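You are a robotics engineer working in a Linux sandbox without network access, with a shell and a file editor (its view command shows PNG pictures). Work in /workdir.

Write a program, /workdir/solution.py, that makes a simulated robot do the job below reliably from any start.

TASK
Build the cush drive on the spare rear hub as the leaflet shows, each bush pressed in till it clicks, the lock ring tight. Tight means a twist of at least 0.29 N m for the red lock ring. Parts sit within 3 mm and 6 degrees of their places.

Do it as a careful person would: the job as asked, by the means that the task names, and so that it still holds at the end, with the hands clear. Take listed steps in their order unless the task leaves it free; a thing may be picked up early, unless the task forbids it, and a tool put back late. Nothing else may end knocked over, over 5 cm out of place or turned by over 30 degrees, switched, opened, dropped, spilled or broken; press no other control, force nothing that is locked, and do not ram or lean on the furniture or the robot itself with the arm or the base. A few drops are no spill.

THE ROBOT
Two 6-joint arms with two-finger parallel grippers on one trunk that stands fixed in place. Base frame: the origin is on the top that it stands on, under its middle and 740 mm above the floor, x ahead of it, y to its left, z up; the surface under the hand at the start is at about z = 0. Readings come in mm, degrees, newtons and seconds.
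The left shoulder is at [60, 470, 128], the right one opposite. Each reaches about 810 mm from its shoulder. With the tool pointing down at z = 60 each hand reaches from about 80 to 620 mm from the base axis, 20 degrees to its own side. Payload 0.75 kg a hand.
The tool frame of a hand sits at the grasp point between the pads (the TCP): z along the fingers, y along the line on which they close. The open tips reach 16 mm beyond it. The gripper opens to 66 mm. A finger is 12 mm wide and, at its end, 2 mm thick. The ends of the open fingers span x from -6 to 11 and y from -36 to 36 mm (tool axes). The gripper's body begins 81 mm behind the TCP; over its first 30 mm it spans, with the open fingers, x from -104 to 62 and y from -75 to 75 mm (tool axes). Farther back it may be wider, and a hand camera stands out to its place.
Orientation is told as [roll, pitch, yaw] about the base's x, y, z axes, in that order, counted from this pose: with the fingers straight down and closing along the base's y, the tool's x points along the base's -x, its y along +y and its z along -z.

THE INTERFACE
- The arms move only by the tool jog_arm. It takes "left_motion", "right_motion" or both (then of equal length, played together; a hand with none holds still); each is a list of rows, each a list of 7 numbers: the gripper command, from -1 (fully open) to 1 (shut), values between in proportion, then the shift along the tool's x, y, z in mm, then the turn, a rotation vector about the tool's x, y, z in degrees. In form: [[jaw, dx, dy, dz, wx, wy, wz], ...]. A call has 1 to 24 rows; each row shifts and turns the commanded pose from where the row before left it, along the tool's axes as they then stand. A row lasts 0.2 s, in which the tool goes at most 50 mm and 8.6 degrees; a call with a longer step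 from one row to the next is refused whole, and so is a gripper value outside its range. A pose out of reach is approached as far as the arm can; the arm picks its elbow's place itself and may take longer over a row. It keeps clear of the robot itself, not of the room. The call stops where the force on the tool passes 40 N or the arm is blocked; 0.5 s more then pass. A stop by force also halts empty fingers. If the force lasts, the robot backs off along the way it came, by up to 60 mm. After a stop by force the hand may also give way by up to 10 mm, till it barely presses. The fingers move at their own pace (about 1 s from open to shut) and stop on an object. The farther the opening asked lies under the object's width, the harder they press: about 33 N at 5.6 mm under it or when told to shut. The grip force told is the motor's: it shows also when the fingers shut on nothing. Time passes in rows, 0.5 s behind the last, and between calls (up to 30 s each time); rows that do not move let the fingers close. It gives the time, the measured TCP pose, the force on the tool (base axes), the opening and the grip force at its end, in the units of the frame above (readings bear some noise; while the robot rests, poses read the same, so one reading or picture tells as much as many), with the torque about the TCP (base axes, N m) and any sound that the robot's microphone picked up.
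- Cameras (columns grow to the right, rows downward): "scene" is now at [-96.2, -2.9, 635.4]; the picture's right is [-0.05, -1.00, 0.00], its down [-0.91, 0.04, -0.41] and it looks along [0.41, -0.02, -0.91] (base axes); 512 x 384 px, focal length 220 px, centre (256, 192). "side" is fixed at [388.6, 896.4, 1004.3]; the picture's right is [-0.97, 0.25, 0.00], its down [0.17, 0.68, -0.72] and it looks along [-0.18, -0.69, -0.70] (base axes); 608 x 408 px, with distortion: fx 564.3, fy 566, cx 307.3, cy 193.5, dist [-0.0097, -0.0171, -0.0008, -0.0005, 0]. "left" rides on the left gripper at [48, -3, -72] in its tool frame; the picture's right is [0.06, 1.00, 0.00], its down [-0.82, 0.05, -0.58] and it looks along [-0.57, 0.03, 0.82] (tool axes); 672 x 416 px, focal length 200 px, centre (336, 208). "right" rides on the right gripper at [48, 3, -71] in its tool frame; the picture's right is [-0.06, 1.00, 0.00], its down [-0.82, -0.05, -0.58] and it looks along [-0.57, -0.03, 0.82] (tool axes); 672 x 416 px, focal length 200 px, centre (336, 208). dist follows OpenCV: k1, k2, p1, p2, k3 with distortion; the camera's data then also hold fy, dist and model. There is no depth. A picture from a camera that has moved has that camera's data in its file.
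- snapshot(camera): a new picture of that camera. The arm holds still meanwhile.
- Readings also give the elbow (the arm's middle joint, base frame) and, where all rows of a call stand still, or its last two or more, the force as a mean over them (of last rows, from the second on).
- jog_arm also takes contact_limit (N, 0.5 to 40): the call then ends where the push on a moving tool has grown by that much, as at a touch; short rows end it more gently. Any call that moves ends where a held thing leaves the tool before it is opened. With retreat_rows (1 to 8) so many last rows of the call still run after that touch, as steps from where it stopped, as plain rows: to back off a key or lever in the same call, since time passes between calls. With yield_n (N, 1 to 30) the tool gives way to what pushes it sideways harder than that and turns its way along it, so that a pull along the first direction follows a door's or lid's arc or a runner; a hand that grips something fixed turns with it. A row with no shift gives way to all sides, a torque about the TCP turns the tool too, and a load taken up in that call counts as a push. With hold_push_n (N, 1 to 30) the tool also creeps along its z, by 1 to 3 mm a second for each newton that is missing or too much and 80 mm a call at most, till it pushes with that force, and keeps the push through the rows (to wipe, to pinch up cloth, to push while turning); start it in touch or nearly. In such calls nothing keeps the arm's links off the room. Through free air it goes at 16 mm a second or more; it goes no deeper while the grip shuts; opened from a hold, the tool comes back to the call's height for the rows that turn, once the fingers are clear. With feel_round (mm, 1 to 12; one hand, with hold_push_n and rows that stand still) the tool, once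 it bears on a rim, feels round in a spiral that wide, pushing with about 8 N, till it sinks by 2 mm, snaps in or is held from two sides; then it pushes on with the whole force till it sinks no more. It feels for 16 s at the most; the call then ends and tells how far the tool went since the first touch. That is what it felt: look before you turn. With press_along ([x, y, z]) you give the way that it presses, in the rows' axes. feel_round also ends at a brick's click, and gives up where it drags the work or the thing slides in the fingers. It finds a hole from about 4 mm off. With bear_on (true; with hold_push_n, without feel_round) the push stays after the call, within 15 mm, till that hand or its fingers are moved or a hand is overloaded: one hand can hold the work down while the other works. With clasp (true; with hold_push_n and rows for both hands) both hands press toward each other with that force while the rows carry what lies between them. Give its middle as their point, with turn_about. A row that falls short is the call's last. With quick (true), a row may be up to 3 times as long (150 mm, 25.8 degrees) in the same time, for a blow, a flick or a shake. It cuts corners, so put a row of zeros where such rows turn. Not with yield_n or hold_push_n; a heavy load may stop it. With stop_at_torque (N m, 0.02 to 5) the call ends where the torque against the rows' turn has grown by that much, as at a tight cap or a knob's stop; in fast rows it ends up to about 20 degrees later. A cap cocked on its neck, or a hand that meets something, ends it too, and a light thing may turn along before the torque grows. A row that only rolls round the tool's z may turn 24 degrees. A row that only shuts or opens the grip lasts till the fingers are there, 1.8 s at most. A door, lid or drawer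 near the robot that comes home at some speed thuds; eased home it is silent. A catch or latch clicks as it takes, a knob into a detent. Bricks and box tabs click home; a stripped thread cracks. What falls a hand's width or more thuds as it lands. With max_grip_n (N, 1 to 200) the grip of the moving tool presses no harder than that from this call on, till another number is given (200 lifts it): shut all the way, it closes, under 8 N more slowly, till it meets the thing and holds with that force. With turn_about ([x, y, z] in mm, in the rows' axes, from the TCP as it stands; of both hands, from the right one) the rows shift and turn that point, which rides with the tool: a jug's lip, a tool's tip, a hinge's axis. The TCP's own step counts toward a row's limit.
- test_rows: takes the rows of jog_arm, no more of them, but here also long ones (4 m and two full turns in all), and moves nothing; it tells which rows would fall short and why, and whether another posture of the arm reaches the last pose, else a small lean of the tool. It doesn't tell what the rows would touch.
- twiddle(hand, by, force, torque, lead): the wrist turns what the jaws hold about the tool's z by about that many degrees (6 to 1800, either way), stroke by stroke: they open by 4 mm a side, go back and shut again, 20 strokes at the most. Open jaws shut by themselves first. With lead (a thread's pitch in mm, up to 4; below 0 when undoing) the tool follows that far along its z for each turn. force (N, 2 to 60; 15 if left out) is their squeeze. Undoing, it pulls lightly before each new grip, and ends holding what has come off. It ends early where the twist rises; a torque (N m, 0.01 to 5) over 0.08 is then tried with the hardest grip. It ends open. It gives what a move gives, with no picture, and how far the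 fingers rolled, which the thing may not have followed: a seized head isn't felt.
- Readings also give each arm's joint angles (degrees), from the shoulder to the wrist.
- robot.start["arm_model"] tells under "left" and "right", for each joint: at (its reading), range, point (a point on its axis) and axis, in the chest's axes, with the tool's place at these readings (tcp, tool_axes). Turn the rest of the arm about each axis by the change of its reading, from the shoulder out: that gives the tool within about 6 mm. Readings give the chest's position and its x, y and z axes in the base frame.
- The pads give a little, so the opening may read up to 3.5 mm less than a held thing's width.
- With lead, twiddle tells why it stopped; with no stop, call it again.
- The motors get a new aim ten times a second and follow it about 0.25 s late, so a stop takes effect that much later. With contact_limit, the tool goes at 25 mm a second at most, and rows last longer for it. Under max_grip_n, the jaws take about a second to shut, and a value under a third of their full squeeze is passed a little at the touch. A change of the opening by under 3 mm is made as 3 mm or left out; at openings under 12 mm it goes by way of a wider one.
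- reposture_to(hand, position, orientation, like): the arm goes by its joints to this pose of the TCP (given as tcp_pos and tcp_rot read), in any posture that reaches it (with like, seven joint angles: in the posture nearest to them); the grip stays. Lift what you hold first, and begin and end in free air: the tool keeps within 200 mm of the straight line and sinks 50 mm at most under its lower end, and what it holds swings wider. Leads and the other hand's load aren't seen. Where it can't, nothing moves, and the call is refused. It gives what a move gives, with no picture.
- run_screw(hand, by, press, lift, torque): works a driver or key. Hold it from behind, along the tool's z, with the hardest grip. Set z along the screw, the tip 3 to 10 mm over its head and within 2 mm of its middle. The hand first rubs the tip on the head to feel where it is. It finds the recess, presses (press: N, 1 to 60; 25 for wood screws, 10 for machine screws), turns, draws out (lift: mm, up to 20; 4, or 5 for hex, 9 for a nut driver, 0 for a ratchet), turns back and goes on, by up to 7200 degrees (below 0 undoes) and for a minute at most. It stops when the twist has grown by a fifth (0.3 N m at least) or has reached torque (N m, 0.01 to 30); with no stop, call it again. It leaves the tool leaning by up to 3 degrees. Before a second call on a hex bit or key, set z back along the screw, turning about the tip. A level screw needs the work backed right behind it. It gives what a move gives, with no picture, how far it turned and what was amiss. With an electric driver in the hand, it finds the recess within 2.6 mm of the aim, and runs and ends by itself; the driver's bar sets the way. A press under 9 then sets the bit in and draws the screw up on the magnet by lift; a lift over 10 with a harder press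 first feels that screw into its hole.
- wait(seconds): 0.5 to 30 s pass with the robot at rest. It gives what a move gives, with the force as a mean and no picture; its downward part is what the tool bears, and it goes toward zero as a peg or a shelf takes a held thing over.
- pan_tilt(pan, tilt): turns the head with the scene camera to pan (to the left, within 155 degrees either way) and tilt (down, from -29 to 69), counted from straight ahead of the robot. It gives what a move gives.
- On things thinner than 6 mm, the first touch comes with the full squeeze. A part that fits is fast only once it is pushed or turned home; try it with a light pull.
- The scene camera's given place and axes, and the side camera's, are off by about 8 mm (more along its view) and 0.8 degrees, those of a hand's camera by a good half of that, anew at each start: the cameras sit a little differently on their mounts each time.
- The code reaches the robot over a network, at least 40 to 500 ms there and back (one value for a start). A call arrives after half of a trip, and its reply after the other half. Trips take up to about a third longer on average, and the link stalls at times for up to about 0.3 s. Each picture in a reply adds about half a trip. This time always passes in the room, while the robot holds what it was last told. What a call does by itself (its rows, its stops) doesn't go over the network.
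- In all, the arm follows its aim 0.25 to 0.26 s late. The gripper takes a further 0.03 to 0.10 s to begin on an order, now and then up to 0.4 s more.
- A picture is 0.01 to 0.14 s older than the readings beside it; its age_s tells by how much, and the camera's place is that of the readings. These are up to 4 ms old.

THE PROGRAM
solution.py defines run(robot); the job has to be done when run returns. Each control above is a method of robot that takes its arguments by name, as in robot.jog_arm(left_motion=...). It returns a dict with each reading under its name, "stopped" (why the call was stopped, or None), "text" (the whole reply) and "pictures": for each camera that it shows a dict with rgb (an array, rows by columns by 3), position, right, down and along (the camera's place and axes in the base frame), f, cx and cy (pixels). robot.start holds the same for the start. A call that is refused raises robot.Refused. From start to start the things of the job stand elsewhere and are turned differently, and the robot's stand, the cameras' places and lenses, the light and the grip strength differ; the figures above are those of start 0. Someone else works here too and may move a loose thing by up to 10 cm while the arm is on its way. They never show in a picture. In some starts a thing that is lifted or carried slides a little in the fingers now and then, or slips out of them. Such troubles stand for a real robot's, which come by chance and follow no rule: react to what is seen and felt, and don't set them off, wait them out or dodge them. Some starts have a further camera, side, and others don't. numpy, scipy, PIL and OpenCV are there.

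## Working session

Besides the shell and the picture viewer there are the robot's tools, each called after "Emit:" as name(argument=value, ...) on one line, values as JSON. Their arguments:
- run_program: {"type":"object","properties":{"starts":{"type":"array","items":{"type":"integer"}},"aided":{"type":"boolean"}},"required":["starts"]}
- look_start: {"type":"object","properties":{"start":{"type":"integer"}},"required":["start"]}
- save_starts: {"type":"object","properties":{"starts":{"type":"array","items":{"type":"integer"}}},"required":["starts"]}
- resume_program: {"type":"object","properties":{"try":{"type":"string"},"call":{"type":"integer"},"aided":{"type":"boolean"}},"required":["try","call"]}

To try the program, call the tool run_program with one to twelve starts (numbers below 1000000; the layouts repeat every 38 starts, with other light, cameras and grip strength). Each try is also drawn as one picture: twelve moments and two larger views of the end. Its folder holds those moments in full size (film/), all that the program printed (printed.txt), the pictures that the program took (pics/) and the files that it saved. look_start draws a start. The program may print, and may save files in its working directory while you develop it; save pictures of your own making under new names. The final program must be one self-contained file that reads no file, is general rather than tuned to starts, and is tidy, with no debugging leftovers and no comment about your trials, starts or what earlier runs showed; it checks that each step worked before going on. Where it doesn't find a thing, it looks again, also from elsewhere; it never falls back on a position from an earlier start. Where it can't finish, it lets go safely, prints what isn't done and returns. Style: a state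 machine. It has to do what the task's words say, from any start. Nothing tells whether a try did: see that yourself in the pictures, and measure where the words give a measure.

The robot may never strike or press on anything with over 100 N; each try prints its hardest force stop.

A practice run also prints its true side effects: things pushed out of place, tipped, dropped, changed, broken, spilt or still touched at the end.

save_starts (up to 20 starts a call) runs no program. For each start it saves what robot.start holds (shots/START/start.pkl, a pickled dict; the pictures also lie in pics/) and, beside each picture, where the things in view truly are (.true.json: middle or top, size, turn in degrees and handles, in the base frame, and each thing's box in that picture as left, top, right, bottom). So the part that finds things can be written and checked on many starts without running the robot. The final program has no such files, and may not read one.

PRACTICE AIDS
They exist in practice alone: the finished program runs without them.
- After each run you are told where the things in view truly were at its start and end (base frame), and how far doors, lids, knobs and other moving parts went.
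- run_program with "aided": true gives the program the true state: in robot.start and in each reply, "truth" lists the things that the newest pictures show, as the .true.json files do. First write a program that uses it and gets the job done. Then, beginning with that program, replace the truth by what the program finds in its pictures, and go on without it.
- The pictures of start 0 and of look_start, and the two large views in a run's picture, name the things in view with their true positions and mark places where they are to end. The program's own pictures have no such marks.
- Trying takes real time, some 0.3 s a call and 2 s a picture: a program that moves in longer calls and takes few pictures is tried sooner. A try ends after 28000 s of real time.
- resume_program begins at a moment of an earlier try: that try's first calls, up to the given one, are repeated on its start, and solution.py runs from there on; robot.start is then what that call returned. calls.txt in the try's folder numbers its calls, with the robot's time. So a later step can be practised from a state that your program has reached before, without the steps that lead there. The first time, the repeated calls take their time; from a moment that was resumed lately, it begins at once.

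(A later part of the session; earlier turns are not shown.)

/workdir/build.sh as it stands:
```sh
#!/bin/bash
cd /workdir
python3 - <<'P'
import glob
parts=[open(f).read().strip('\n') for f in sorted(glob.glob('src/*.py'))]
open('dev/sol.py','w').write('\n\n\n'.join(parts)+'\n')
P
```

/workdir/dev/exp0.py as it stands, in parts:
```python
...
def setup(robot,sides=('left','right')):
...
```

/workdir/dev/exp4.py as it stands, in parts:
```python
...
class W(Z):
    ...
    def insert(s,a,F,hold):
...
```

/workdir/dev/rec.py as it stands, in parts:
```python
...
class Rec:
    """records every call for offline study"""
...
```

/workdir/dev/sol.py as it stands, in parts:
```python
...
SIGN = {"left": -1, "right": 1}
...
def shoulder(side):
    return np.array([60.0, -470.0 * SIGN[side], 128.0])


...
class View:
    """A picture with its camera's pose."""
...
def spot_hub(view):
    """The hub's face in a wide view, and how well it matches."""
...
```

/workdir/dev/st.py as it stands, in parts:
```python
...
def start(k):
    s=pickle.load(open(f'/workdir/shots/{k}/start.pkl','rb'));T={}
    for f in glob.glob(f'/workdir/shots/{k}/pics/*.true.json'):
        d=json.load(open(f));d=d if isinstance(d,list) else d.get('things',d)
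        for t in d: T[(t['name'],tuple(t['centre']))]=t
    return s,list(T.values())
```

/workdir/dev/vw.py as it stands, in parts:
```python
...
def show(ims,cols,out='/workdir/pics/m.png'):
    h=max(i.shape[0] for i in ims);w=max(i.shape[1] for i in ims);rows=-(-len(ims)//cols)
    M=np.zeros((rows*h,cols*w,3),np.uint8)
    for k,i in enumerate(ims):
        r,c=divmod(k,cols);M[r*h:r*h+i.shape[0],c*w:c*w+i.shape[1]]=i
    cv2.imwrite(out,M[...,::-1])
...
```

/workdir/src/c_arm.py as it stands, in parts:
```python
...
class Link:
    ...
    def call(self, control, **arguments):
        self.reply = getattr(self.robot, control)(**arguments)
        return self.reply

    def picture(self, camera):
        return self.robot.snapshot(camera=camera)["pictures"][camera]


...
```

```bash
cd /workdir && cat src/d_room.py dev/exp0.py dev/rec.py dev/vw.py dev/st.py
```

```text
# ---------------------------------------------------------------- keeping clear

def slab(xs, ys, z, pad):
    """Points (x, y, z, pad) that cover a rectangle across the tool."""
    x, y = np.meshgrid(*[np.linspace(low, high, 1 + math.ceil((high - low) / 14)) for low, high in (xs, ys)])
    return np.stack([x.ravel(), y.ravel(), np.full(x.size, z), np.full(x.size, pad)], 1)


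HAND_BODY = np.concatenate([slab((-38, 25), (-77, 77), -75, 5), slab((25, 62), (-14, 14), -70, 6),
                            slab((-120, -45), (-35, 35), -99, 5), slab((-120, -115), (-35, 35), -138, 5),
                            [(0, 0, z, 50) for z in (-150, -180, -210)]])
FINGER_BODY = np.concatenate([slab(xs, (0, thickness), z, 0) for z, xs, thickness in (
    (16, (-2, 9), 3), (8, (-4, 11), 6), (0, (-7, 13), 10), (-9, (-10, 16), 14), (-18, (-14, 20), 18),
    (-31, (-21, 25), 23), (-45, (-28, 30), 27), (-60, (-26, 26), 28))])


def hand_points(opening):
    finger = FINGER_BODY + [0, opening / 2, 0, 0]
    return np.concatenate([HAND_BODY, finger, finger * [1, -1, 1, 1]])


def load_points(kind, hold):
    """Points round the underside of a part that lies at `hold` in the tool's frame."""
    rims = [arc((0, 0, 0), radius, 6 + int(radius / 2), 0).points for radius in np.arange(kind.radius, 0, -16)]
    points = apply(hold, np.concatenate(rims))
    return np.column_stack([points, np.zeros(len(points))])


class Room:
    """What stands on the table, as upright columns (x, y, radius, top), and the leaflet behind them."""

    ROBOT = [(0, 0, 53, 34), (0, 0, 47, 54), (0, 0, 35, 100), (-15, 0, 33, 700)] \
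        + [(*shoulder(side)[:2], radius, top) for side in SIGN for radius, top in ((102, 20), (68, 170))]
    LEAFLET_SLOPE = 0.3

    def __init__(self, hub, leaflet, parts):
        self.leaflet = inverse(leaflet)
        self.columns = np.array(self.ROBOT + [(*hub[:2, 3], 76, HUB_TOP - 4), (*hub[:2, 3], AXLE_RADIUS, AXLE_TOP)]
                                + [column for part in parts for column in part.columns()], float)

    def clearance(self, tool, body):
        points, pads = apply(tool, body[:, :3]), body[:, 3]
        near = self.columns[np.hypot(*(self.columns[:, :2] - tool[:2, 3]).T) < self.columns[:, 2] + 260]
        aside = np.hypot(points[:, :1] - near[:, 0], points[:, 1:2] - near[:, 1]) - near[:, 2]
        gaps = np.maximum(aside, points[:, 2:] - near[:, 3]).min(axis=1, initial=99.0)
        before_leaflet = self.LEAFLET_SLOPE * points[:, 2] - apply(self.leaflet, points)[:, 0]
        return float((np.minimum(gaps, before_leaflet) - pads).min())


class Part:
    def __init__(self, kind, frame):
        self.kind, self.frame = kind, frame

    @property
    def place(self):
        return self.frame[:3, 3]

    def columns(self):
        return [(*self.place[:2], radius, self.place[2] + top) for radius, top in self.kind.steps]


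def strain(arm, room, tools, body):
    """How awkward some poses are for an arm; infinite if one is out of reach or touches something."""
    angles = np.array([arm.q_for(tool) for tool in tools])
    if np.any(angles < JOINT_LOW) or np.any(angles > JOINT_HIGH):
        return math.inf
    gap = room.clearance(tools[0], body)
    if gap < 1:
        return math.inf
    stretch = max(0, 55 - angles[:, 2].min())
    return 0.12 * max(0, 14 - gap) ** 2 + 0.015 * stretch ** 2 + 0.01 * abs(angles[0, 5]) + 0.03 * abs(angles[0, 3])


def best_placing(arm, room, kind, grip, seats):
    """The easiest of some seats, and of the turns that the part allows there: (strain, the part's frame)."""
    body, options = hand_points(kind.release), []
    for seat in seats:
        for turn in range(0, 360, kind.period or 15):
            frame = seat @ pose(rotation=rot_z(turn))
            tool = frame @ grip
            cost = strain(arm, room, [tool, raised(tool, kind.run_in)], body)
            options.append((cost + kind.view_cost(tool, seat), frame))
    return min(options, key=lambda option: option[0])


def plan_grasp(arms, room, part, seats):
    """The easiest way to take a part to one of its seats: (strain, arm, tool pose in the part's frame)."""
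    kind, best = part.kind, (math.inf, None, None)
    for tilt_cost, grips in kind.grips():
        for arm in arms:
            if tilt_cost >= best[0]:
                continue
            body = hand_points(kind.opening)
            picks = [(tilt_cost + strain(arm, room, [part.frame @ grip, raised(part.frame @ grip, 15)], body), grip)
                     for grip in grips]
            for cost, grip in sorted(picks, key=lambda pick: pick[0])[:4 if kind.period else 1]:
                if cost < best[0]:
                    cost += best_placing(arm, room, kind, grip, seats)[0]
                    best = min(best, (cost, arm, grip), key=lambda plan: plan[0])
    return best


def plan_way(arm, room, goal, body):
    """Poses that take the hand up, across and down to the goal: the lowest way that keeps clear."""
    start, options = arm.tool, []
    lowest = max(start[2, 3], goal[2, 3])
    between = shoulder(arm.side) + 300 * toward(heading(goal[:3, 3] - shoulder(arm.side)) / 2)
    for height in np.arange(lowest, max(lowest + 1, 250), 25):
        ends = [at_height(start, height), at_height(goal, height)]
        swings = [rot_z(heading(between - shoulder(arm.side)) - heading(end[:3, 3] - shoulder(arm.side))) for end in ends]
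        turning = [pose([*between[:2], height], swing @ end[:3, :3]) for swing, end in zip(swings, ends)]
        for way in (ends, [ends[0], *turning, ends[1]]):
            angles = [arm.q_near(tool) for tool in way]
            route = [q for pair in zip(angles, angles[1:]) for q in arm.between(*pair, 20)]
            gaps = [room.clearance(arm.true_tool(q, arm.errors), body) for q in angles[:1] + route]
            if min(gaps) >= min(18, gaps[0] - 1, gaps[-1] - 1) and min(gaps) > 6:
                return way + [goal]
            options.append((min(gaps), way + [goal]))
    return max(options, key=lambda option: option[0])[1]
from sol import *
import sol
from rec import *
PARK={'left':hand_pose([280,420,250],0),'right':hand_pose([280,-420,250],0)}
def setup(robot,sides=('left','right')):
    link=Link(robot);arms={s:Arm(link,s) for s in ('left','right')}
    hub,sc=spot_hub(View(robot.start['pictures']['scene']))
    cal=Calibration(arms,hub)
    for s,a in arms.items(): a.move(PARK[s])
    for s in sides:
        a=arms[s];az=heading(hub[:3,3]-shoulder(s));n=0
        for spin,back,z,tilt in ((0,20,200,0),(-70,0,195,0),(-140,0,200,0),(0,150,130,20),(70,0,195,0),(140,0,200,0)):
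            yaw=az+spin
            T=hand_pose([*(cal.hub[:3,3]-back*toward(yaw))[:2],z],yaw,tilt)
            while not a.reaches(T): T=shifted(T,-5*toward(az))
            a.move(at_height(a.tool,max(a.tool[2,3],195)),at_height(T,max(z,195)),T)
            v=a.look();f=fit_hub(v,cal.hub,36 if n==0 else 15)
            robot.log(s,'hub',f.share,f.count,(f.frame[:3,3]-cal.hub[:3,3]))
            if f.share>.5: cal.add(a,v,f);n+=1
        robot.log(s,a.errors,cal.hub[:3,3],cal.worst)
        a.move(PARK[s])
    robot.dump(('cal',{s:a.errors for s,a in arms.items()},cal.hub))
    return link,arms,cal
import pickle,numpy as np,time
np.set_printoptions(suppress=True,precision=2,linewidth=200)
class Rec:
    """records every call for offline study"""
    def __init__(s,robot,replay=None):
        s.old=[]
        if replay:
            C=load(replay[0]);s.old=[c for c in C[1:] if c[0]!='cal'][:replay[1]]
        s.robot=robot;s.start=C[0][2] if replay else robot.start;s.Refused=robot.Refused;s.n=0
        s.f=open('calls.pkl','wb');s.t=open('log.txt','w');s.dump(('start',{},s.start))
    def dump(s,x): pickle.dump(x,s.f);s.f.flush()
    def log(s,*a): print('[%d]'%s.n,*a,file=s.t,flush=True)
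    def __getattr__(s,name):
        def f(**kw):
            if s.n<len(s.old):
                assert s.old[s.n][0]==name,(s.n,name,s.old[s.n][0]);r=s.old[s.n][2]
            else: r=getattr(s.robot,name)(**kw)
            s.n+=1;s.dump((name,kw,r));s.last=r;return r
        return f
def load(run):
    import glob
    f=open(sorted(glob.glob(f'/workdir/runs/{run}*'))[-1]+'/calls.pkl','rb');out=[]
    while True:
        try: out.append(pickle.load(f))
        except EOFError: return out

def notes(r):
    return ' | '.join(l for l in r['text'].split('\n') if not l.startswith(('left','right','chest','head','clock')))
import sys,glob,os; sys.path.insert(0,'/workdir/dev')
from sol import *
from rec import *
class L_: pass
def views_of(run):
    C=load(run);link=L_();link.reply=C[0][2]
    arms={s:Arm(link,s) for s in ('left','right')}
    cal=[c for c in C if c[0]=='cal'][-1]
    for s in arms: arms[s].errors=cal[1][s]
    d=sorted(glob.glob(f'/workdir/runs/{run}*'))[-1]
    out={};last=C[0][2];n=0
    for name,kw,r in C[1:]:
        if name=='cal': continue
        n+=1
        if name=='snapshot':
            s=kw['camera']
            if s not in arms: out[n]=View(r['pictures'][s]);out[n].side=s;out[n].truth=r.get('truth');continue
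            a=arms[s];link.reply=last;link.picture=lambda c:r['pictures'][c]
            v=a.look();v.w=last[s+'_gripper_width'];v.side=s;v.truth=r.get('truth');v.arm=a;out[n]=v
        elif 'left_tcp_pos' in r: last=r
    return out,cal[2],C
def draw(v,items,centre=None,half=90,sc=4,gamma=.7):
    """items: (frame,edges,colour)"""
    im=(255*(v.rgb/255.)**gamma).astype(np.uint8)
    c=np.round(v.project(centre)).astype(int);x0=int(np.clip(c[0]-half,0,im.shape[1]-2*half));y0=int(np.clip(c[1]-half,0,im.shape[0]-2*half))
    im=cv2.resize(im[y0:y0+2*half,x0:x0+2*half],None,fx=sc,fy=sc,interpolation=cv2.INTER_CUBIC)
    for T,e,col in items:
        px=v.project(apply(T,e.points if hasattr(e,'points') else e));ok=v.shows(px)
        for p,k in zip(px,ok):
            q=(p-[x0,y0]+.5)*sc-.5
            if k: cv2.circle(im,(int(round(q[0])),int(round(q[1]))),1,col,-1)
    return cv2.rotate(im,cv2.ROTATE_180) if v.side in('left','right') else im
def show(ims,cols,out='/workdir/pics/m.png'):
    h=max(i.shape[0] for i in ims);w=max(i.shape[1] for i in ims);rows=-(-len(ims)//cols)
    M=np.zeros((rows*h,cols*w,3),np.uint8)
    for k,i in enumerate(ims):
        r,c=divmod(k,cols);M[r*h:r*h+i.shape[0],c*w:c*w+i.shape[1]]=i
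    cv2.imwrite(out,M[...,::-1])
def rect(v,c,z,half,step,g=10):
    im=v.from_above(v.rgb,(c[0]-half,c[1]-half),(c[0]+half,c[1]+half),z,step).copy()
    im=(255*(im/255.)**.7).astype(np.uint8)
    for r in np.arange(g,half,g): cv2.circle(im,(int(half/step),)*2,int(round(r/step)),(0,255,255),1,cv2.LINE_AA)
    return im
from vw import *
import json
def start(k):
    s=pickle.load(open(f'/workdir/shots/{k}/start.pkl','rb'));T={}
    for f in glob.glob(f'/workdir/shots/{k}/pics/*.true.json'):
        d=json.load(open(f));d=d if isinstance(d,list) else d.get('things',d)
        for t in d: T[(t['name'],tuple(t['centre']))]=t
    return s,list(T.values())
```

```bash
cd /workdir && cat dev/exp3.py dev/exp4.py solution.py
```

```text
from exp2 import *
class Z(Y):
    def err(s,a,T,tag=''):
        E=a.tool;n=notes(s.link.reply);n=' | '.join(x for x in n.split(' | ') if not x.startswith('stops so far'))
        s.log(tag,E[:3,3]-T[:3,3],rotvec(E[:3,:3]@T[:3,:3].T),a.force,'w%.1f'%a.width,s.link.reply['stopped'] or '',n)
    def approach(s,a,T,tag='hover'):
        for k in range(3):
            a.move(raised(T,7),T);s.err(a,T,tag);E=a.tool
            if flat_distance(E[:3,3],T[:3,3])<1.2: break
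            a.move(raised(T,18))
    def pick(s,part,seats):
        kind=part.kind;c,a,g=plan_grasp(s.arms.values(),s.room(part),part,seats)
        for b in s.arms.values():
            if b is not a and flat_distance(b.tool[:3,3],PARK[b.side][:3,3])>30: s.park(b)
        a.jaw=jaw_for(kind.opening)
        G=part.frame@g;V=raised(G,(kind.depth+32) if kind.radius<40 else 60)
        if kind is SPROCKET: V=hand_pose([*(part.place+15*toward(heading(part.place-shoulder(a.side))))[:2],120],heading(part.place-shoulder(a.side)))
        s.go(a,V,hand_points(66));v=a.look();f=find_standing(v,kind,part.frame,20)
        s.log('found',kind.name,a.side,f.frame[:3,3],round(heading(f.frame[:,0]),1),'%.2f'%f.share);part.frame=pose(f.frame[:3,3],rot_z(heading(f.frame[:,0])))
        c,a,g=plan_grasp([a],s.room(part),part,seats);G=part.frame@g
        if kind.period or np.linalg.norm(rotvec(inverse(a.tool)@G))>20: s.go(a,raised(G,kind.depth+28),hand_points(kind.opening))
        s.approach(a,raised(G,kind.depth+10),'pre')
        v=a.look();f=fit_part(v,kind,part.frame,[3,3,1.5,.4,.4,2 if kind.period else 1e-3]);s.log('again',f.frame[:3,3]-part.place,'%.2f'%f.share,'tilt',180-lean(g))
        part.frame=pose(f.frame[:3,3],rot_z(heading(f.frame[:,0])));G=part.frame@g
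        a.move(raised(G,5),G);s.err(a,G,'at');
        a.set_jaw(1,max_grip_n=kind.force);s.err(a,G,'grip');hold=inverse(a.tool)@part.frame
        a.move(raised(a.tool,25));s.err(a,raised(G,25),'lift');s.parts.remove(part)
        hold[1,3]=0;return a,hold
    def load(s,a,kind,hold,sp=(2,1,.5,2,3,2),quiet=False):
        v=a.look();al=pose(rotation=rot_z(heading(inverse(hold)[:,0]*[1,1,0,0]))) if not kind.period else np.eye(4)
        h=hold@al;ol=kind.outline
        if kind is BUSH:
            sc=np.array([1,min(1,(a.width+1)/29.2),1])
            def ol(eye):
                e=BUSH.outline(eye/sc);e.points=e.points*sc;return e
        spread=list(sp)
        if not kind.period: spread=[2,.7,.3,.7,3,1e-3] if sp[2]<1 else [4,.7,2,1,10,1e-3]
        f=fit_model(v,kind.layers(v),ol,v.tool@h,spread,(8,5,3,2,2));new=inverse(v.tool)@f.frame@inverse(al)
        s.log('load',new[:3,3],'moved',new[:3,3]-hold[:3,3],rotvec(new[:3,:3]@hold[:3,:3].T),'share %.2f'%f.share,f.count,'w',a.width);return new
    def bring(s,a,kind,hold,seats,above,look=True):
        c,F=best_placing(a,s.room(),kind,inverse(hold),seats)
        T=at_height(F,above)@inverse(hold);body=np.r_[hand_points(a.width),load_points(kind,hold)]
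        s.go(a,raised(T,20),body)
        if look: hold=s.load(a,kind,hold)
        T=at_height(F,above)@inverse(hold);s.approach(a,T);return F,hold
    def down(s,a,F,hold,z,tag='down',touching=True,**kw):
        T=at_height(F,z)@inverse(hold);a.move(T,touching=touching,step=12,**kw);s.err(a,T,tag+' %.0f'%z)
    def press(s,a,F,hold,n,step=5,most=9):
        T=F@inverse(hold)
        for k in range(most):
            r=a.nudge(-UP*step);s.err(a,T,'press')
            if 'snap' in r['text'] or r['stopped'] or a.force[2]>n: break
    def leave(s,a,kind,F,up=30):
        a.relax();s.log('eased',a.force)
        a.set_jaw(jaw_for(kind.release),max_grip_n=200);T=raised(a.tool,up);a.move(T);s.err(a,T,'left');s.done.append(Part(kind,F))
        a.jaw=-1;a.move(raised(T,10));v=a.look();f=fit_part(v,kind,F,[3,3,4,2,2,3 if kind.period else 1e-3],(8,5,3,2))
        s.log('seat',f.frame[:3,3]-F[:3,3],rotvec(inverse(F)@f.frame),'%.2f'%f.share);s.true(kind.name.split()[-1] if kind is not SPROCKET else 'quick')
    def bushes(s):
        bs=sorted([p for p in s.parts if p.kind is BUSH],key=lambda p:-max(flat_distance(p.place,shoulder(x)) for x in SIGN))
        for p in bs:
            a,hold=s.pick(p,s.pockets)
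            F,hold=s.bring(a,BUSH,hold,s.pockets,86);s.pockets=[x for x in s.pockets if flat_distance(x[:3,3],F[:3,3])>5]
            s.down(a,F,hold,72);s.down(a,F,hold,62)
            a.set_jaw(1,max_grip_n=200);s.press(a,F,hold,32)
            s.leave(a,BUSH,F)
    def part(s,kind): return [p for p in s.parts if p.kind is kind][0]
from exp3 import *
BUSH.force=200
class W(Z):
    def load(s,a,kind,hold,sp=None,loose=False):
        v=a.look();al=pose(rotation=rot_z(heading(inverse(hold)[:,0]*[1,1,0,0]))) if not kind.period else np.eye(4)
        h=hold@al;ol=kind.outline
        if kind is BUSH:
            sc=np.array([1,min(1,1-.0043*s.link.reply[a.side+'_gripper_force']),1])
            def ol(eye):
                e=BUSH.outline(eye/sc);e.points=e.points*sc;return e
        spread=sp or ([4,.7,2,1,10,1e-3] if loose else [2,.7,.3,.7,3,1e-3])
        f=fit_model(v,kind.layers(v),ol,v.tool@h,spread,(8,5,3,2,2));new=inverse(v.tool)@f.frame@inverse(al)
        s.log('load',new[:3,3],'moved',new[:3,3]-hold[:3,3],rotvec(new[:3,:3]@hold[:3,:3].T),'share %.2f'%f.share,f.count,'w',a.width);return new
    def insert(s,a,F,hold):
        ax=(F@inverse(hold))[:3,:2];bias=np.zeros(3)
        for tap in range(8):
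            G=shifted(F,bias);out=[]
            def note():
                b=(a.tool@hold)[:3,3];out.append('z%.0f(%.1f %.1f)F%.0f'%(b[2],*((b-F[:3,3])*[1,1,0])@ax,a.force[2]));return b
            for z in (92,85,81):
                a.move(at_height(G,z)@inverse(hold));b=note()
            if flat_distance(b,G[:3,3])<.9:
                for z in (78,75.5,73,70.5):
                    a.move(at_height(G,z)@inverse(hold),touching=True);b=note()
                    if b[2]<73.5 or a.force[2]>7.5: break
            s.log('TAP',*out[1:])
            if b[2]<74.5: return hold
            a.move(at_height(G,100)@inverse(hold))
            if a.force[2]>7.5 or len(out)>3:
                miss=(b-G[:3,3])*[1,1,0];bias-=.4*miss/max(.3,np.linalg.norm(miss))
                new=s.load(a,BUSH,hold,loose=True)
                if np.linalg.norm(rotvec(inverse(new)@hold))>2.5: hold=new
        return hold
    def bushes(s):
        bs=sorted([p for p in s.parts if p.kind is BUSH],key=lambda p:-max(flat_distance(p.place,shoulder(x)) for x in SIGN))
        for p in bs:
            a,hold=s.pick(p,s.pockets);hold=s.load(a,BUSH,hold)
            c,F=best_placing(a,s.room(),BUSH,inverse(hold),s.pockets)
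            s.go(a,at_height(F,104)@inverse(hold),np.r_[hand_points(30),load_points(BUSH,hold)]);s.load(a,BUSH,hold)
            s.pockets=[x for x in s.pockets if flat_distance(x[:3,3],F[:3,3])>5]
            hold=s.insert(a,F,hold)
            s.down(a,F,hold,66);s.down(a,F,hold,62)
            if 'snap' not in s.link.reply['text']: s.press(a,F,hold,24,step=3.5,most=6)
            s.leave(a,BUSH,F)
class U(W):
    def feel(s,a,F,hold,push,wide,tag='feel'):
        t0=s.link.reply['clock']
        r=a.send(a.still(3),hold_push_n=push,feel_round=wide,press_along=[float(k) for k in a.tool[:3,:3].T@-UP])
        if r['stopped']: a.aim=a.q
        s.log(tag,(a.tool@hold)[:3,3]-F[:3,3],a.force,'w',a.width,'%.0fs'%(r['clock']-t0),notes(r)[36:150])
        for k in range(4):
            if a.force[2]<9: break
            a.nudge(UP*(a.force[2]-4)/1.3)
        a.aim=a.q
        return r
    def thumb(s,a,F):
        a.set_jaw(jaw_for(38),max_grip_n=200);T=a.tool;yaw=heading(-T[:,0]);tilt=math.degrees(math.asin(T[:3,2]@toward(yaw)))
        G=hand_pose(at_height(F,90)[:3,3],yaw,tilt)@pose([-4,0,-16])
        a.move(raised(G,14));a.set_jaw(jaw_for(19));a.move(raised(G,6),G,touching=True)
        for k in range(10):
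            r=a.nudge(-UP*4);s.err(a,G,'thumb')
            if 'snap' in r['text'] or r['stopped'] or a.force[2]>31: break
    def bushes(s):
        bs=sorted([p for p in s.parts if p.kind is BUSH],key=lambda p:-max(flat_distance(p.place,shoulder(x)) for x in SIGN))
        for p in bs:
            a,hold=s.pick(p,s.pockets);hold=s.load(a,BUSH,hold)
            c,F=best_placing(a,s.room(),BUSH,inverse(hold),s.pockets)
            s.go(a,at_height(F,104)@inverse(hold),np.r_[hand_points(30),load_points(BUSH,hold)])
            s.pockets=[x for x in s.pockets if flat_distance(x[:3,3],F[:3,3])>5]
            for z in (92,85,81): a.move(at_height(F,z)@inverse(hold))
            s.err(a,at_height(F,81)@inverse(hold),'hover')
            r=s.feel(a,F,hold,10,3);s.true('bush')
            if 'snap' not in r['text']: s.thumb(a,F)
            s.leave(a,BUSH,F)
import sys; sys.path.insert(0,'/workdir/dev')
from exp4 import *
def run(robot):
    robot=Rec(robot,('023',352))
    x=U(robot);x.end()
    x.bushes()
    S=[at_height(x.hub,77)]
    a,hold=x.pick(x.part(SPACER),S);hold=x.load(a,SPACER,hold)
    F,hold=x.bring(a,SPACER,hold,S,AXLE_TOP+9,look=False)
    for z in (135,110,85,80): x.down(a,F,hold,z)
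    x.leave(a,SPACER,F,70)
    S=[at_height(x.hub,72.5)]
    a,hold=x.pick(x.part(FLANGE),S);hold=x.load(a,FLANGE,hold,(2,1,.5,2,3,2))
    F,hold=x.bring(a,FLANGE,hold,S,AXLE_TOP+9,look=False)
    for z in (135,120,100,93,84,76,70): x.down(a,F,hold,z)
    x.press(a,F,hold,12)
    x.leave(a,FLANGE,F,50)
    S=[at_height(x.hub,97)]
    SPROCKET.depth=12
    a,hold=x.pick(x.part(SPROCKET),S);hold=x.load(a,SPROCKET,hold,(3,3,5,6,6,3));x.true('quick')
    F,hold=x.bring(a,SPROCKET,hold,S,AXLE_TOP+9,look=False);hold=x.load(a,SPROCKET,hold,(3,3,5,6,6,3));x.true('quick')
    for z in (135,126): x.down(a,F,hold,z,touching=False)
    hold=x.load(a,SPROCKET,hold,(3,3,5,6,6,3));x.true('quick')
    for z in (122,116,110,104,98,94): x.down(a,F,hold,z);x.true('quick')
    x.leave(a,SPROCKET,F,50)
    S=[at_height(x.hub,115)]
    a,hold=x.pick(x.part(RING),S);hold=x.load(a,RING,hold)
    F,hold=x.bring(a,RING,hold,S,AXLE_TOP+9,look=False)
    for z in (135,126,122): x.down(a,F,hold,z,touching=False)
    x.load(a,RING,hold)
    for z in (119,116,113,110): x.down(a,F,hold,z);x.true('lock')
    x.leave(a,RING,F,20)
    a.move(raised(a.tool,20));a.look()
    az=heading(x.hub[:3,3]-shoulder(a.side));T=hand_pose([*x.hub[:2,3],127],az+140)
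    x.go(a,raised(T,30),hand_points(66));a.move(raised(T,14));x.approach(a,T);x.log(a.q)
    def roll(step,n,**kw):
        return a.send([[a.jaw,0,0,0,0,0,step]]*n,**kw)
    def note(tag): 
        r=x.link.reply;t=[t for t in r['truth'] if 'lock' in t['name']][0];x.log(tag,a.tool[:3,3]-T[:3,3],'q6 %.1f'%a.q[5],a.force,r[a.side+'_torque'],a.width,'ring',t['centre'][2],t['yaw'],t['tilt'],notes(r)[:150])
    for k in range(6):
        a.set_jaw(1,max_grip_n=10);note('shut');q0=a.q[5]
        r=roll(12,23,stop_at_torque=0.2);note('turn')
        if r['stopped']: break
        a.set_jaw(-1);roll(-23,12);note('back')
    a.look()
    a.set_jaw(-1);roll(-20,7);a.set_jaw(1,max_grip_n=200);note('shut')
    for k in range(12):
        r=a.send([[a.jaw,0,0,0,0,0,2.5]]+a.still(2));note('step')
        if r[a.side+'_torque'][2]>.5: break
    a.set_jaw(-1);note('open');a.aim=a.q;a.move(raised(a.tool,35));x.done[-1].frame=at_height(x.hub,104)
    v=a.look();f=fit_part(v,RING,at_height(x.hub,106),[2,2,4,1,1,1e-3],(8,5,3,2));x.log('ring',f.frame[:3,3]-x.hub[:3,3]*[1,1,0],f.share)
    S=[at_height(x.hub,119.5)]
    a,hold=x.pick(x.part(COLLAR),S);hold=x.load(a,COLLAR,hold)
    F,hold=x.bring(a,COLLAR,hold,S,AXLE_TOP+9,look=False);x.load(a,COLLAR,hold)
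    for z in (140,130,124,120,116): x.down(a,F,hold,z);x.true('collar')
    x.leave(a,COLLAR,F,20)
    x.park(a);x.link.picture('scene')
```

```bash
cd /workdir && cat dev/exp2.py && ls runs shots && ls shots/0 shots/0/pics && cat shots/0/pics/*scene*.true.json | head -c 4000
```

```text
from exp1 import *
KINDS={'bush':BUSH,'spacer':SPACER,'flange':FLANGE,'quick':SPROCKET,'lock':RING,'collar':COLLAR}
def parts_of(T):
    return [Part(k,pose([*t['centre'][:2],t['foot_top_z'][0]],rot_z(t['yaw']))) for t in T for w,k in KINDS.items() if w in t['name']]
SPREAD={BUSH:[2,.5,1.5,.5,2,1e-3]}
class Y(X):
    def __init__(s,robot):
        super().__init__(robot)
        s.parts=parts_of(robot.start['truth']);s.done=[]
        v=View(robot.start['pictures']['scene']);s.leaflet=spot_leaflet(v,s.hub)
        s.pockets=[s.hub@pose(rotation=rot_z(72*i))@pose([46,0,-15]) for i in range(5)]
    def room(s,without=None): return Room(s.hub,s.leaflet,[p for p in s.parts+s.done if p is not without])
    def go(s,a,T,body,without=None):
        way=plan_way(a,s.room(without),T,body);r=a.move(*way)
        if r['stopped']: s.log('STOP',r['stopped'])
    def park(s,a): s.go(a,PARK[a.side],hand_points(66))
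    def pick(s,part,seats):
        kind=part.kind;c,a,g=plan_grasp(s.arms.values(),s.room(part),part,seats)
        for b in s.arms.values():
            if b is not a and flat_distance(b.tool[:3,3],PARK[b.side][:3,3])>30: s.park(b)
        a.jaw=-1
        G=part.frame@g;V=raised(G,(kind.depth+28) if kind.radius<40 else 60)
        if kind is SPROCKET: V=hand_pose([*(part.place+15*toward(heading(part.place-shoulder(a.side))))[:2],120],heading(part.place-shoulder(a.side)))
        s.go(a,V,hand_points(66));v=a.look();f=find_standing(v,kind,part.frame,20)
        s.log('found',kind.name,f.frame[:3,3],round(heading(f.frame[:,0]),1),'%.2f'%f.share);part.frame=pose(f.frame[:3,3],rot_z(heading(f.frame[:,0])))
        c,a,g=plan_grasp([a],s.room(part),part,seats);G=part.frame@g
        a.jaw=jaw_for(kind.opening);s.go(a,raised(G,kind.depth+16),hand_points(kind.opening));a.move(raised(G,kind.depth+6));s.settle(a,G,1.0)
        v=a.look();f=fit_part(v,kind,part.frame,[3,3,1.5,.4,.4,2 if kind.period else 1e-3]);s.log('again',f.frame[:3,3]-part.place,'%.2f'%f.share,'tilt',180-lean(g))
        part.frame=pose(f.frame[:3,3],rot_z(heading(f.frame[:,0])));G=part.frame@g
        a.move(G);s.err(a,G,'at');hold=inverse(a.tool)@part.frame
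        a.set_jaw(1,max_grip_n=kind.force);s.log('grip',a.width,s.link.reply[a.side+'_gripper_force'])
        a.move(raised(a.tool,25));s.err(a,raised(G,25),'lift');s.parts.remove(part)
        hold[1,3]=0;return a,hold
    def load(s,a,kind,hold,sp=(2,1,2,2,3,2)):
        v=a.look();al=pose(rotation=rot_z(heading(inverse(hold)[:,0]*[1,1,0,0]))) if not kind.period else np.eye(4)
        h=hold@al;ol=kind.outline
        if kind is BUSH:
            sc=np.array([1.02,min(1,(a.width+2.6)/29.2),1])
            def ol(eye):
                e=BUSH.outline(eye/sc);e.points=e.points*sc;return e
        spread=list(sp)
        if not kind.period: spread=[2,.7,1.5,.7,3,1e-3]
        f=fit_model(v,kind.layers(v),ol,v.tool@h,spread,(8,5,3,2,2));new=inverse(v.tool)@f.frame@inverse(al)
        s.log('load',new[:3,3],'moved',new[:3,3]-hold[:3,3],rotvec(new[:3,:3]@hold[:3,:3].T),'share %.2f'%f.share,f.count,'w',a.width);return new
    def bring(s,a,kind,hold,seats,above):
        """above: height of the part's underside"""
        c,F=best_placing(a,s.room(),kind,inverse(hold),seats)
        T=at_height(F,above)@inverse(hold);body=np.r_[hand_points(a.width),load_points(kind,hold)]
        s.go(a,raised(T,18),body);hold=s.load(a,kind,hold)
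        T=at_height(F,above)@inverse(hold);a.move(raised(T,8),T);s.settle(a,T);s.err(a,T,'hover');return F,hold
    def down(s,a,F,hold,z,tag='down',**kw):
        T=at_height(F,z)@inverse(hold);a.move(T,touching=True,step=8,**kw);s.err(a,T,tag+' %.0f'%z)
    def press(s,a,F,hold,n,rows=12,**kw):
        a.send(a.still(rows),hold_push_n=n,press_along=[float(x) for x in a.tool[:3,:3].T@-UP],**kw);s.err(a,F@inverse(hold),'press')
    def leave(s,a,kind,F,up=30):
        a.move(raised(a.tool,.5),touching=True);s.log('eased',a.force)
        a.set_jaw(jaw_for(kind.release),max_grip_n=200);T=raised(a.tool,up);a.move(T);s.err(a,T,'left');s.done.append(Part(kind,F))
        a.jaw=-1;a.move(raised(T,10));v=a.look();f=fit_part(v,kind,F,[3,3,4,2,2,3 if kind.period else 1e-3],(8,5,3,2))
        s.log('seat',f.frame[:3,3]-F[:3,3],rotvec(inverse(F)@f.frame),'%.2f'%f.share);s.true(kind.name.split()[-1] if kind is not SPROCKET else 'quick')
    def bushes(s):
        bs=sorted([p for p in s.parts if p.kind is BUSH],key=lambda p:-max(flat_distance(p.place,shoulder(x)) for x in SIGN))
        for p in bs:
            a,hold=s.pick(p,s.pockets);hold=s.load(a,BUSH,hold)
            F,hold=s.bring(a,BUSH,hold,s.pockets,82);s.pockets=[x for x in s.pockets if flat_distance(x[:3,3],F[:3,3])>5]
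            s.down(a,F,hold,70);s.down(a,F,hold,62)
            a.set_jaw(1,max_grip_n=200);s.press(a,F,hold,28)
            a.send(a.still(3));s.err(a,F@inverse(hold),'after')
            s.leave(a,BUSH,F)
runs:
003_start0
004_start2
005_start2
006_start2
007_start22
007_start24
007_start6
008_start24
009_start24
010_start24
011_start24
012_start24
013_start24
014_start24
015_start24
016_start24
017_start24
018_start24
019_start24
020_start24
021_start24
022_start24
023_start24
024_start24
025_start24

shots:
0
1
10
11
12
13
14
15
16
17
18
19
2
20
21
22
23
24
25
26
27
3
4
5
6
7
8
9
shots/0:
pics
start.pkl

shots/0/pics:
000_left.json
000_left.png
000_left.true.json
000_right.json
000_right.png
000_right.true.json
000_scene.json
000_scene.png
000_scene.true.json
000_side.json
000_side.png
000_side.true.json
{"time_s": 0.0, "things": [{"name": "blue inner spacer", "centre": [140.0, 146.0, 6.0], "size": [32.0, 32.0, 11.0], "yaw": -68.0, "tilt": 0, "foot_top_z": [0.0, 11.0], "box": [196, 200, 207, 211]}, {"name": "five-pin drive flange", "centre": [24.0, 228.0, 24.0], "size": [114.0, 110.0, 47.0], "yaw": 78.0, "tilt": 0, "foot_top_z": [0.0, 47.0], "box": [146, 223, 188, 264]}, {"name": "quick-change sprocket", "centre": [283.0, -255.0, 23.0], "size": [208.0, 208.0, 6.0], "yaw": -93.0, "tilt": 0, "foot_top_z": [20.0, 26.0], "box": [292, 132, 356, 186]}, {"name": "black axle collar", "centre": [100.0, -159.0, 10.0], "size": [27.0, 27.0, 20.0], "yaw": -33.0, "tilt": 0, "foot_top_z": [0.0, 20.0], "box": [297, 207, 307, 217]}, {"name": "orange cush bush", "centre": [113.0, 81.0, 14.0], "size": [30.0, 30.0, 27.0], "yaw": -37.0, "tilt": 0, "foot_top_z": [0.0, 27.0], "box": [216, 205, 228, 218]}, {"name": "orange cush bush", "centre": [302.0, 179.0, 14.0], "size": [30.0, 30.0, 27.0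], "yaw": -173.0, "tilt": 0, "foot_top_z": [0.0, 27.0], "box": [187, 153, 199, 165]}, {"name": "orange cush bush", "centre": [416.0, 35.0, 14.0], "size": [30.0, 30.0, 27.0], "yaw": 44.0, "tilt": 0, "foot_top_z": [0.0, 27.0], "box": [231, 125, 240, 136]}, {"name": "orange cush bush", "centre": [123.0, 9.0, 14.0], "size": [30.0, 30.0, 27.0], "yaw": -33.0, "tilt": 0, "foot_top_z": [0.0, 27.0], "box": [241, 201, 251, 213]}, {"name": "orange cush bush", "centre": [218.0, 229.0, 14.0], "size": [30.0, 30.0, 27.0], "yaw": -53.0, "tilt": 0, "foot_top_z": [0.0, 27.0], "box": [170, 176, 182, 188]}, {"name": "red lock ring", "centre": [402.0, -84.0, 7.0], "size": [58.0, 58.0, 14.0], "yaw": 152.0, "tilt": 0, "foot_top_z": [0.0, 14.0], "box": [261, 126, 278, 141]}, {"name": "black sprocket rest", "centre": [283.0, -255.0, 10.0], "size": [110.0, 110.0, 20.0], "yaw": -103.0, "tilt": 0, "foot_top_z": [0.0, 20.0], "box": [306, 145, 337, 175]}, {"name": "cush drive leaflet", "centre": [574.0, 62.0, 133.0], "size": [420.0, 193.0, 265.0], "yaw": -91.0, "tilt": 0, "foot_top_z": [0.0, 265.0], "box": [163, 15, 290, 121]}]}
```

View /workdir/start0/pics/000_scene.png

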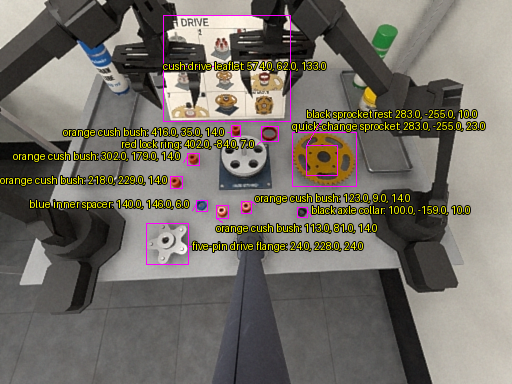

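```bash
cd /workdir && export OMP_NUM_THREADS=1 && ./build.sh && cat dev/exp1.py && cat > dev/t30.py <<'E'
from st import *
im=np.full((900,1200,3),255,np.uint8)
def P(p): return (int(600-p[1]),int(750-p[0]))
cols={'bush':(255,128,0),'spacer':(0,0,255),'flange':(128,128,128),'quick':(200,180,0),'lock':(255,0,0),'collar':(0,0,0)}
R={'bush':15,'spacer':16,'flange':60,'quick':104,'lock':29,'collar':13}
import collections
rng=collections.defaultdict(list)
for k in range(28):
    s,T=start(k)
    hub,sc=spot_hub(View(s['pictures']['scene']))
    for t in T:
        for w,c in cols.items():
            if w in t['name']:
                cv2.circle(im,P(t['centre']),R[w] if R[w]<50 else 6,c,1 if R[w]<50 else -1);rng[w].append(t['centre'][:2])
    cv2.circle(im,P(hub[:3,3]),4,(0,200,0),-1)
    print(k,[ (w,sum(w in t['name'] for t in T)) for w in cols],'side' in s['pictures'],s['head pan, tilt'] if 'head pan, tilt' in s else '', np.round(s['pictures']['scene']['position']),s['pictures']['scene']['f'])
for w in rng: a=np.array(rng[w]);print(w,a.min(0),a.max(0),np.hypot(*a.T).min(),np.hypot(*a.T).max())
for x in range(-100,700,100): cv2.line(im,P((x,-600)),P((x,600)),(220,220,220))
for y in range(-600,700,100): cv2.line(im,P((-100,y)),P((700,y)),(220,220,220))
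for s in SIGN: cv2.circle(im,P(shoulder(s)),100,(0,0,0),2)
cv2.circle(im,P((0,0)),53,(0,0,0),2)
show([im],1)
print(s.keys())
E
python3 dev/t30.py
```

```text
from exp0 import *
def truth(robot,name):
    return [np.array(t['centre']) for t in robot.start['truth'] if name in t['name']]
class X:
    def __init__(s,robot):
        s.robot=robot;s.link,s.arms,s.cal=setup(robot);s.L,s.R=s.arms['left'],s.arms['right'];s.hub=s.cal.hub;s.log=robot.log
    def err(s,a,T,tag=''):
        E=a.tool;s.log(tag,E[:3,3]-T[:3,3],rotvec(E[:3,:3]@T[:3,:3].T),a.force,'w%.1f'%a.width,s.link.reply['stopped'] or '',notes(s.link.reply))
    def true(s,name):
        s.log('TRUE',[(t['centre'],t['yaw'],t['tilt']) for t in s.robot.last['truth'] if name in t['name'] and t['centre'][2]>40])
    def over(s,a,T,safe=200):
        a.move(at_height(a.tool,max(safe,a.tool[2,3])),at_height(T,safe))
    def settle(s,a,T,tol=.6,tries=3):
        for _ in range(tries):
            E=a.tool
            if flat_distance(E[:3,3],T[:3,3])<tol and np.linalg.norm(rotvec(inverse(E)@T))<.8: break
            a.move(at_height(T,E[2,3]-0.8))
    def locate(s,a,kind,p,z,yaw,back=-20,tilt=0):
        T=hand_pose([*(p-back*toward(yaw))[:2],z+kind.height+42],yaw,tilt)
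        s.over(a,T);a.move(T);v=a.look();f=find_standing(v,kind,pose([p[0],p[1],z]),20)
        s.log('found',kind.name,f.frame[:3,3],heading(f.frame[:,0]),f.share);return f.frame
    def grasp(s,a,kind,P,G,opening,force,drop=14):
        a.jaw=jaw_for(opening)
        a.move(raised(G,drop+12),raised(G,drop));s.settle(a,raised(G,drop));a.move(G);s.err(a,G,'at')
        rel=inverse(a.tool)@P
        a.set_jaw(1,max_grip_n=force);s.log('grip',a.width,s.link.reply[a.side+'_gripper_force'])
        a.move(raised(G,25));s.err(a,raised(G,25),'lift')
        return rel
    def inhand(s,a,kind,rel,spread,reaches=(6,4,3,2)):
        v=a.look();f=fit_part(v,kind,v.tool@rel,spread,reaches);new=inverse(v.tool)@f.frame
        s.log('inhand',new[:3,3],'moved',new[:3,3]-rel[:3,3],rotvec(new[:3,:3]@rel[:3,:3].T),'share %.2f'%f.share,f.count);return new
    def push(s,a,T,n,step=4,limit=30):
        for k in range(n):
            d=a.tool[:3,:3].T@[0,0,-step]
            r=a.send([[a.jaw,*d,0,0,0]]+a.still(2));a.aim=joints(a.side,forward(a.side,a.aim)@pose(d));s.err(a,T,'push%d'%k)
            if r['stopped'] or a.force[2]>limit: break
    def back(s,a,dz):
        d=a.tool[:3,:3].T@[0,0,dz];a.send([[a.jaw,*d,0,0,0]]);a.aim=joints(a.side,forward(a.side,a.aim)@pose(d))
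    def end(s): s.robot.dump(('cal',{k:a.errors for k,a in s.arms.items()},s.hub))
def bush(x,a,p,k,force,depth=8,yaw=None):
    az=heading(p-shoulder(a.side)) if yaw is None else yaw
    P=x.locate(a,BUSH,p,0,az);P=pose(P[:3,3],rot_z(az))
    G=hand_pose([*(P[:3,3]+4*toward(az))[:2],27-depth+16],az)
    rel=x.grasp(a,BUSH,P,G,48,force);rel[1,3]=0
    rel=x.inhand(a,BUSH,rel,[2,.5,1.5,.5,2,1e-3])
    K=apply(x.hub,five_places())[k];yaw=heading(x.hub[:3,3]-K);az=heading(K-shoulder(a.side));yaw=az+np.clip(wrap(yaw-az),-160,160)
    T=pose(K,rot_z(yaw))@inverse(rel)
    x.over(a,T);a.move(raised(T,22));rel=x.inhand(a,BUSH,rel,[2,.5,1.5,.5,2,1e-3])
    T=pose(K,rot_z(yaw))@inverse(rel)
    a.move(raised(T,12),raised(T,5));x.settle(a,T);x.err(a,T,'hover')
    return T,K,yaw
0 [('bush', 5), ('spacer', 1), ('flange', 1), ('quick', 1), ('lock', 1), ('collar', 1)] True [-2.6, 65.9] [-96.  -3. 635.] 219.8
1 [('bush', 5), ('spacer', 1), ('flange', 1), ('quick', 1), ('lock', 1), ('collar', 1)] True [-8.9, 63.6] [-94. -10. 638.] 209.8
2 [('bush', 5), ('spacer', 1), ('flange', 1), ('quick', 1), ('lock', 1), ('collar', 1)] True [-2.7, 56.5] [-84.  -4. 647.] 242.0
3 [('bush', 5), ('spacer', 1), ('flange', 1), ('quick', 1), ('lock', 1), ('collar', 1)] True [-9.2, 63.3] [-93. -11. 638.] 242.4
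4 [('bush', 5), ('spacer', 1), ('flange', 1), ('quick', 1), ('lock', 1), ('collar', 1)] True [-3.8, 65.6] [-96.  -4. 636.] 257.2
5 [('bush', 5), ('spacer', 1), ('flange', 1), ('quick', 1), ('lock', 1), ('collar', 1)] True [-4.8, 60.4] [-89.  -6. 642.] 261.0
6 [('bush', 5), ('spacer', 1), ('flange', 1), ('quick', 1), ('lock', 1), ('collar', 1)] True [6.4, 64.3] [-94.   7. 637.] 192.5
7 [('bush', 5), ('spacer', 1), ('flange', 1), ('quick', 1), ('lock', 1), ('collar', 1)] True [7.7, 63.9] [-94.   9. 638.] 263.8
8 [('bush', 5), ('spacer', 1), ('flange', 1), ('quick', 1), ('lock', 1), ('collar', 1)] True [-0.2, 68.8] [-100.   -0.  632.] 237.9
9 [('bush', 5), ('spacer', 1), ('flange', 1), ('quick', 1), ('lock', 1), ('collar', 1)] True [-2.0, 66.1] [-96.  -2. 635.] 196.8
10 [('bush', 5), ('spacer', 1), ('flange', 1), ('quick', 1), ('lock', 1), ('collar', 1)] True [-1.0, 63.8] [-93.  -1. 638.] 259.8
11 [('bush', 5), ('spacer', 1), ('flange', 1), ('quick', 1), ('lock', 1), ('collar', 1)] True [-2.9, 65.8] [-96.  -3. 636.] 224.6
12 [('bush', 5), ('spacer', 1), ('flange', 1), ('quick', 1), ('lock', 1), ('collar', 1)] True [-7.1, 60.4] [-89.  -9. 642.] 198.3
13 [('bush', 5), ('spacer', 1), ('flange', 1), ('quick', 1), ('lock', 1), ('collar', 1)] True [-1.4, 64.0] [-94.  -2. 638.] 192.8
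14 [('bush', 5), ('spacer', 1), ('flange', 1), ('quick', 1), ('lock', 1), ('collar', 1)] True [-13.8, 56.5] [-86. -18. 647.] 250.4
15 [('bush', 5), ('spacer', 1), ('flange', 1), ('quick', 1), ('lock', 1), ('collar', 1)] True [5.1, 64.5] [-94.   6. 637.] 264.5
16 [('bush', 5), ('spacer', 1), ('flange', 1), ('quick', 1), ('lock', 1), ('collar', 1)] True [12.4, 54.0] [-83.  17. 650.] 247.3
17 [('bush', 5), ('spacer', 1), ('flange', 1), ('quick', 1), ('lock', 1), ('collar', 1)] True [-6.8, 61.7] [-91.  -8. 640.] 264.2
18 [('bush', 5), ('spacer', 1), ('flange', 1), ('quick', 1), ('lock', 1), ('collar', 1)] True [-18.0, 62.7] [-95. -21. 639.] 231.0
19 [('bush', 5), ('spacer', 1), ('flange', 1), ('quick', 1), ('lock', 1), ('collar', 1)] True [8.1, 64.8] [-95.   9. 637.] 196.0
20 [('bush', 5), ('spacer', 1), ('flange', 1), ('quick', 1), ('lock', 1), ('collar', 1)] True [8.6, 65.9] [-97.  10. 636.] 220.8
21 [('bush', 5), ('spacer', 1), ('flange', 1), ('quick', 1), ('lock', 1), ('collar', 1)] True [15.3, 60.5] [-91.  19. 642.] 245.9
22 [('bush', 5), ('spacer', 1), ('flange', 1), ('quick', 1), ('lock', 1), ('collar', 1)] True [4.6, 67.9] [-99.   5. 633.] 200.5
23 [('bush', 5), ('spacer', 1), ('flange', 1), ('quick', 1), ('lock', 1), ('collar', 1)] True [-8.0, 64.1] [-94.  -9. 638.] 212.4
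24 [('bush', 5), ('spacer', 1), ('flange', 1), ('quick', 1), ('lock', 1), ('collar', 1)] True [3.7, 65.1] [-95.   4. 636.] 191.4
25 [('bush', 5), ('spacer', 1), ('flange', 1), ('quick', 1), ('lock', 1), ('collar', 1)] True [0.3, 65.5] [-96.   0. 636.] 244.2
26 [('bush', 5), ('spacer', 1), ('flange', 1), ('quick', 1), ('lock', 1), ('collar', 1)] True [-5.7, 60.5] [-89.  -7. 642.] 210.1
27 [('bush', 5), ('spacer', 1), ('flange', 1), ('quick', 1), ('lock', 1), ('collar', 1)] True [4.5, 62.1] [-91.   6. 640.] 209.5
spacer [  3. -41.] [462. 382.] 99.00505037623081 498.21782384816385
flange [ 24. -36.] [433. 326.] 229.2596780945136 496.1370778323265
quick [ 277. -348.] [ 400. -145.] 350.03571246374275 504.31042027703535
collar [  16. -400.] [440.  88.] 111.07204868912791 507.2908435996061
bush [ -31. -159.] [489. 373.] 81.25269226308751 557.0511646159623
lock [  16. -340.] [486.  83.] 111.15754585272202 493.0365098042943Traceback (most recent call last):
  File "/workdir/dev/t30.py", line 23, in <module>
    print(s.keys())
          ^^^^^^
AttributeError: 'str' object has no attribute 'keys'
```

View /workdir/pics/m.png

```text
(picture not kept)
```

```bash
cd /workdir && cat > solution.py <<'E'
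import sys; sys.path.insert(0,'/workdir/dev')
from exp0 import *
def run(robot):
    robot=Rec(robot)
    link,arms,cal=setup(robot)
    link.call('pan_tilt',pan=0,tilt=64)
    link.picture('scene')
    print('worst %.1f'%cal.worst)
E
```

```text
(no output)
```

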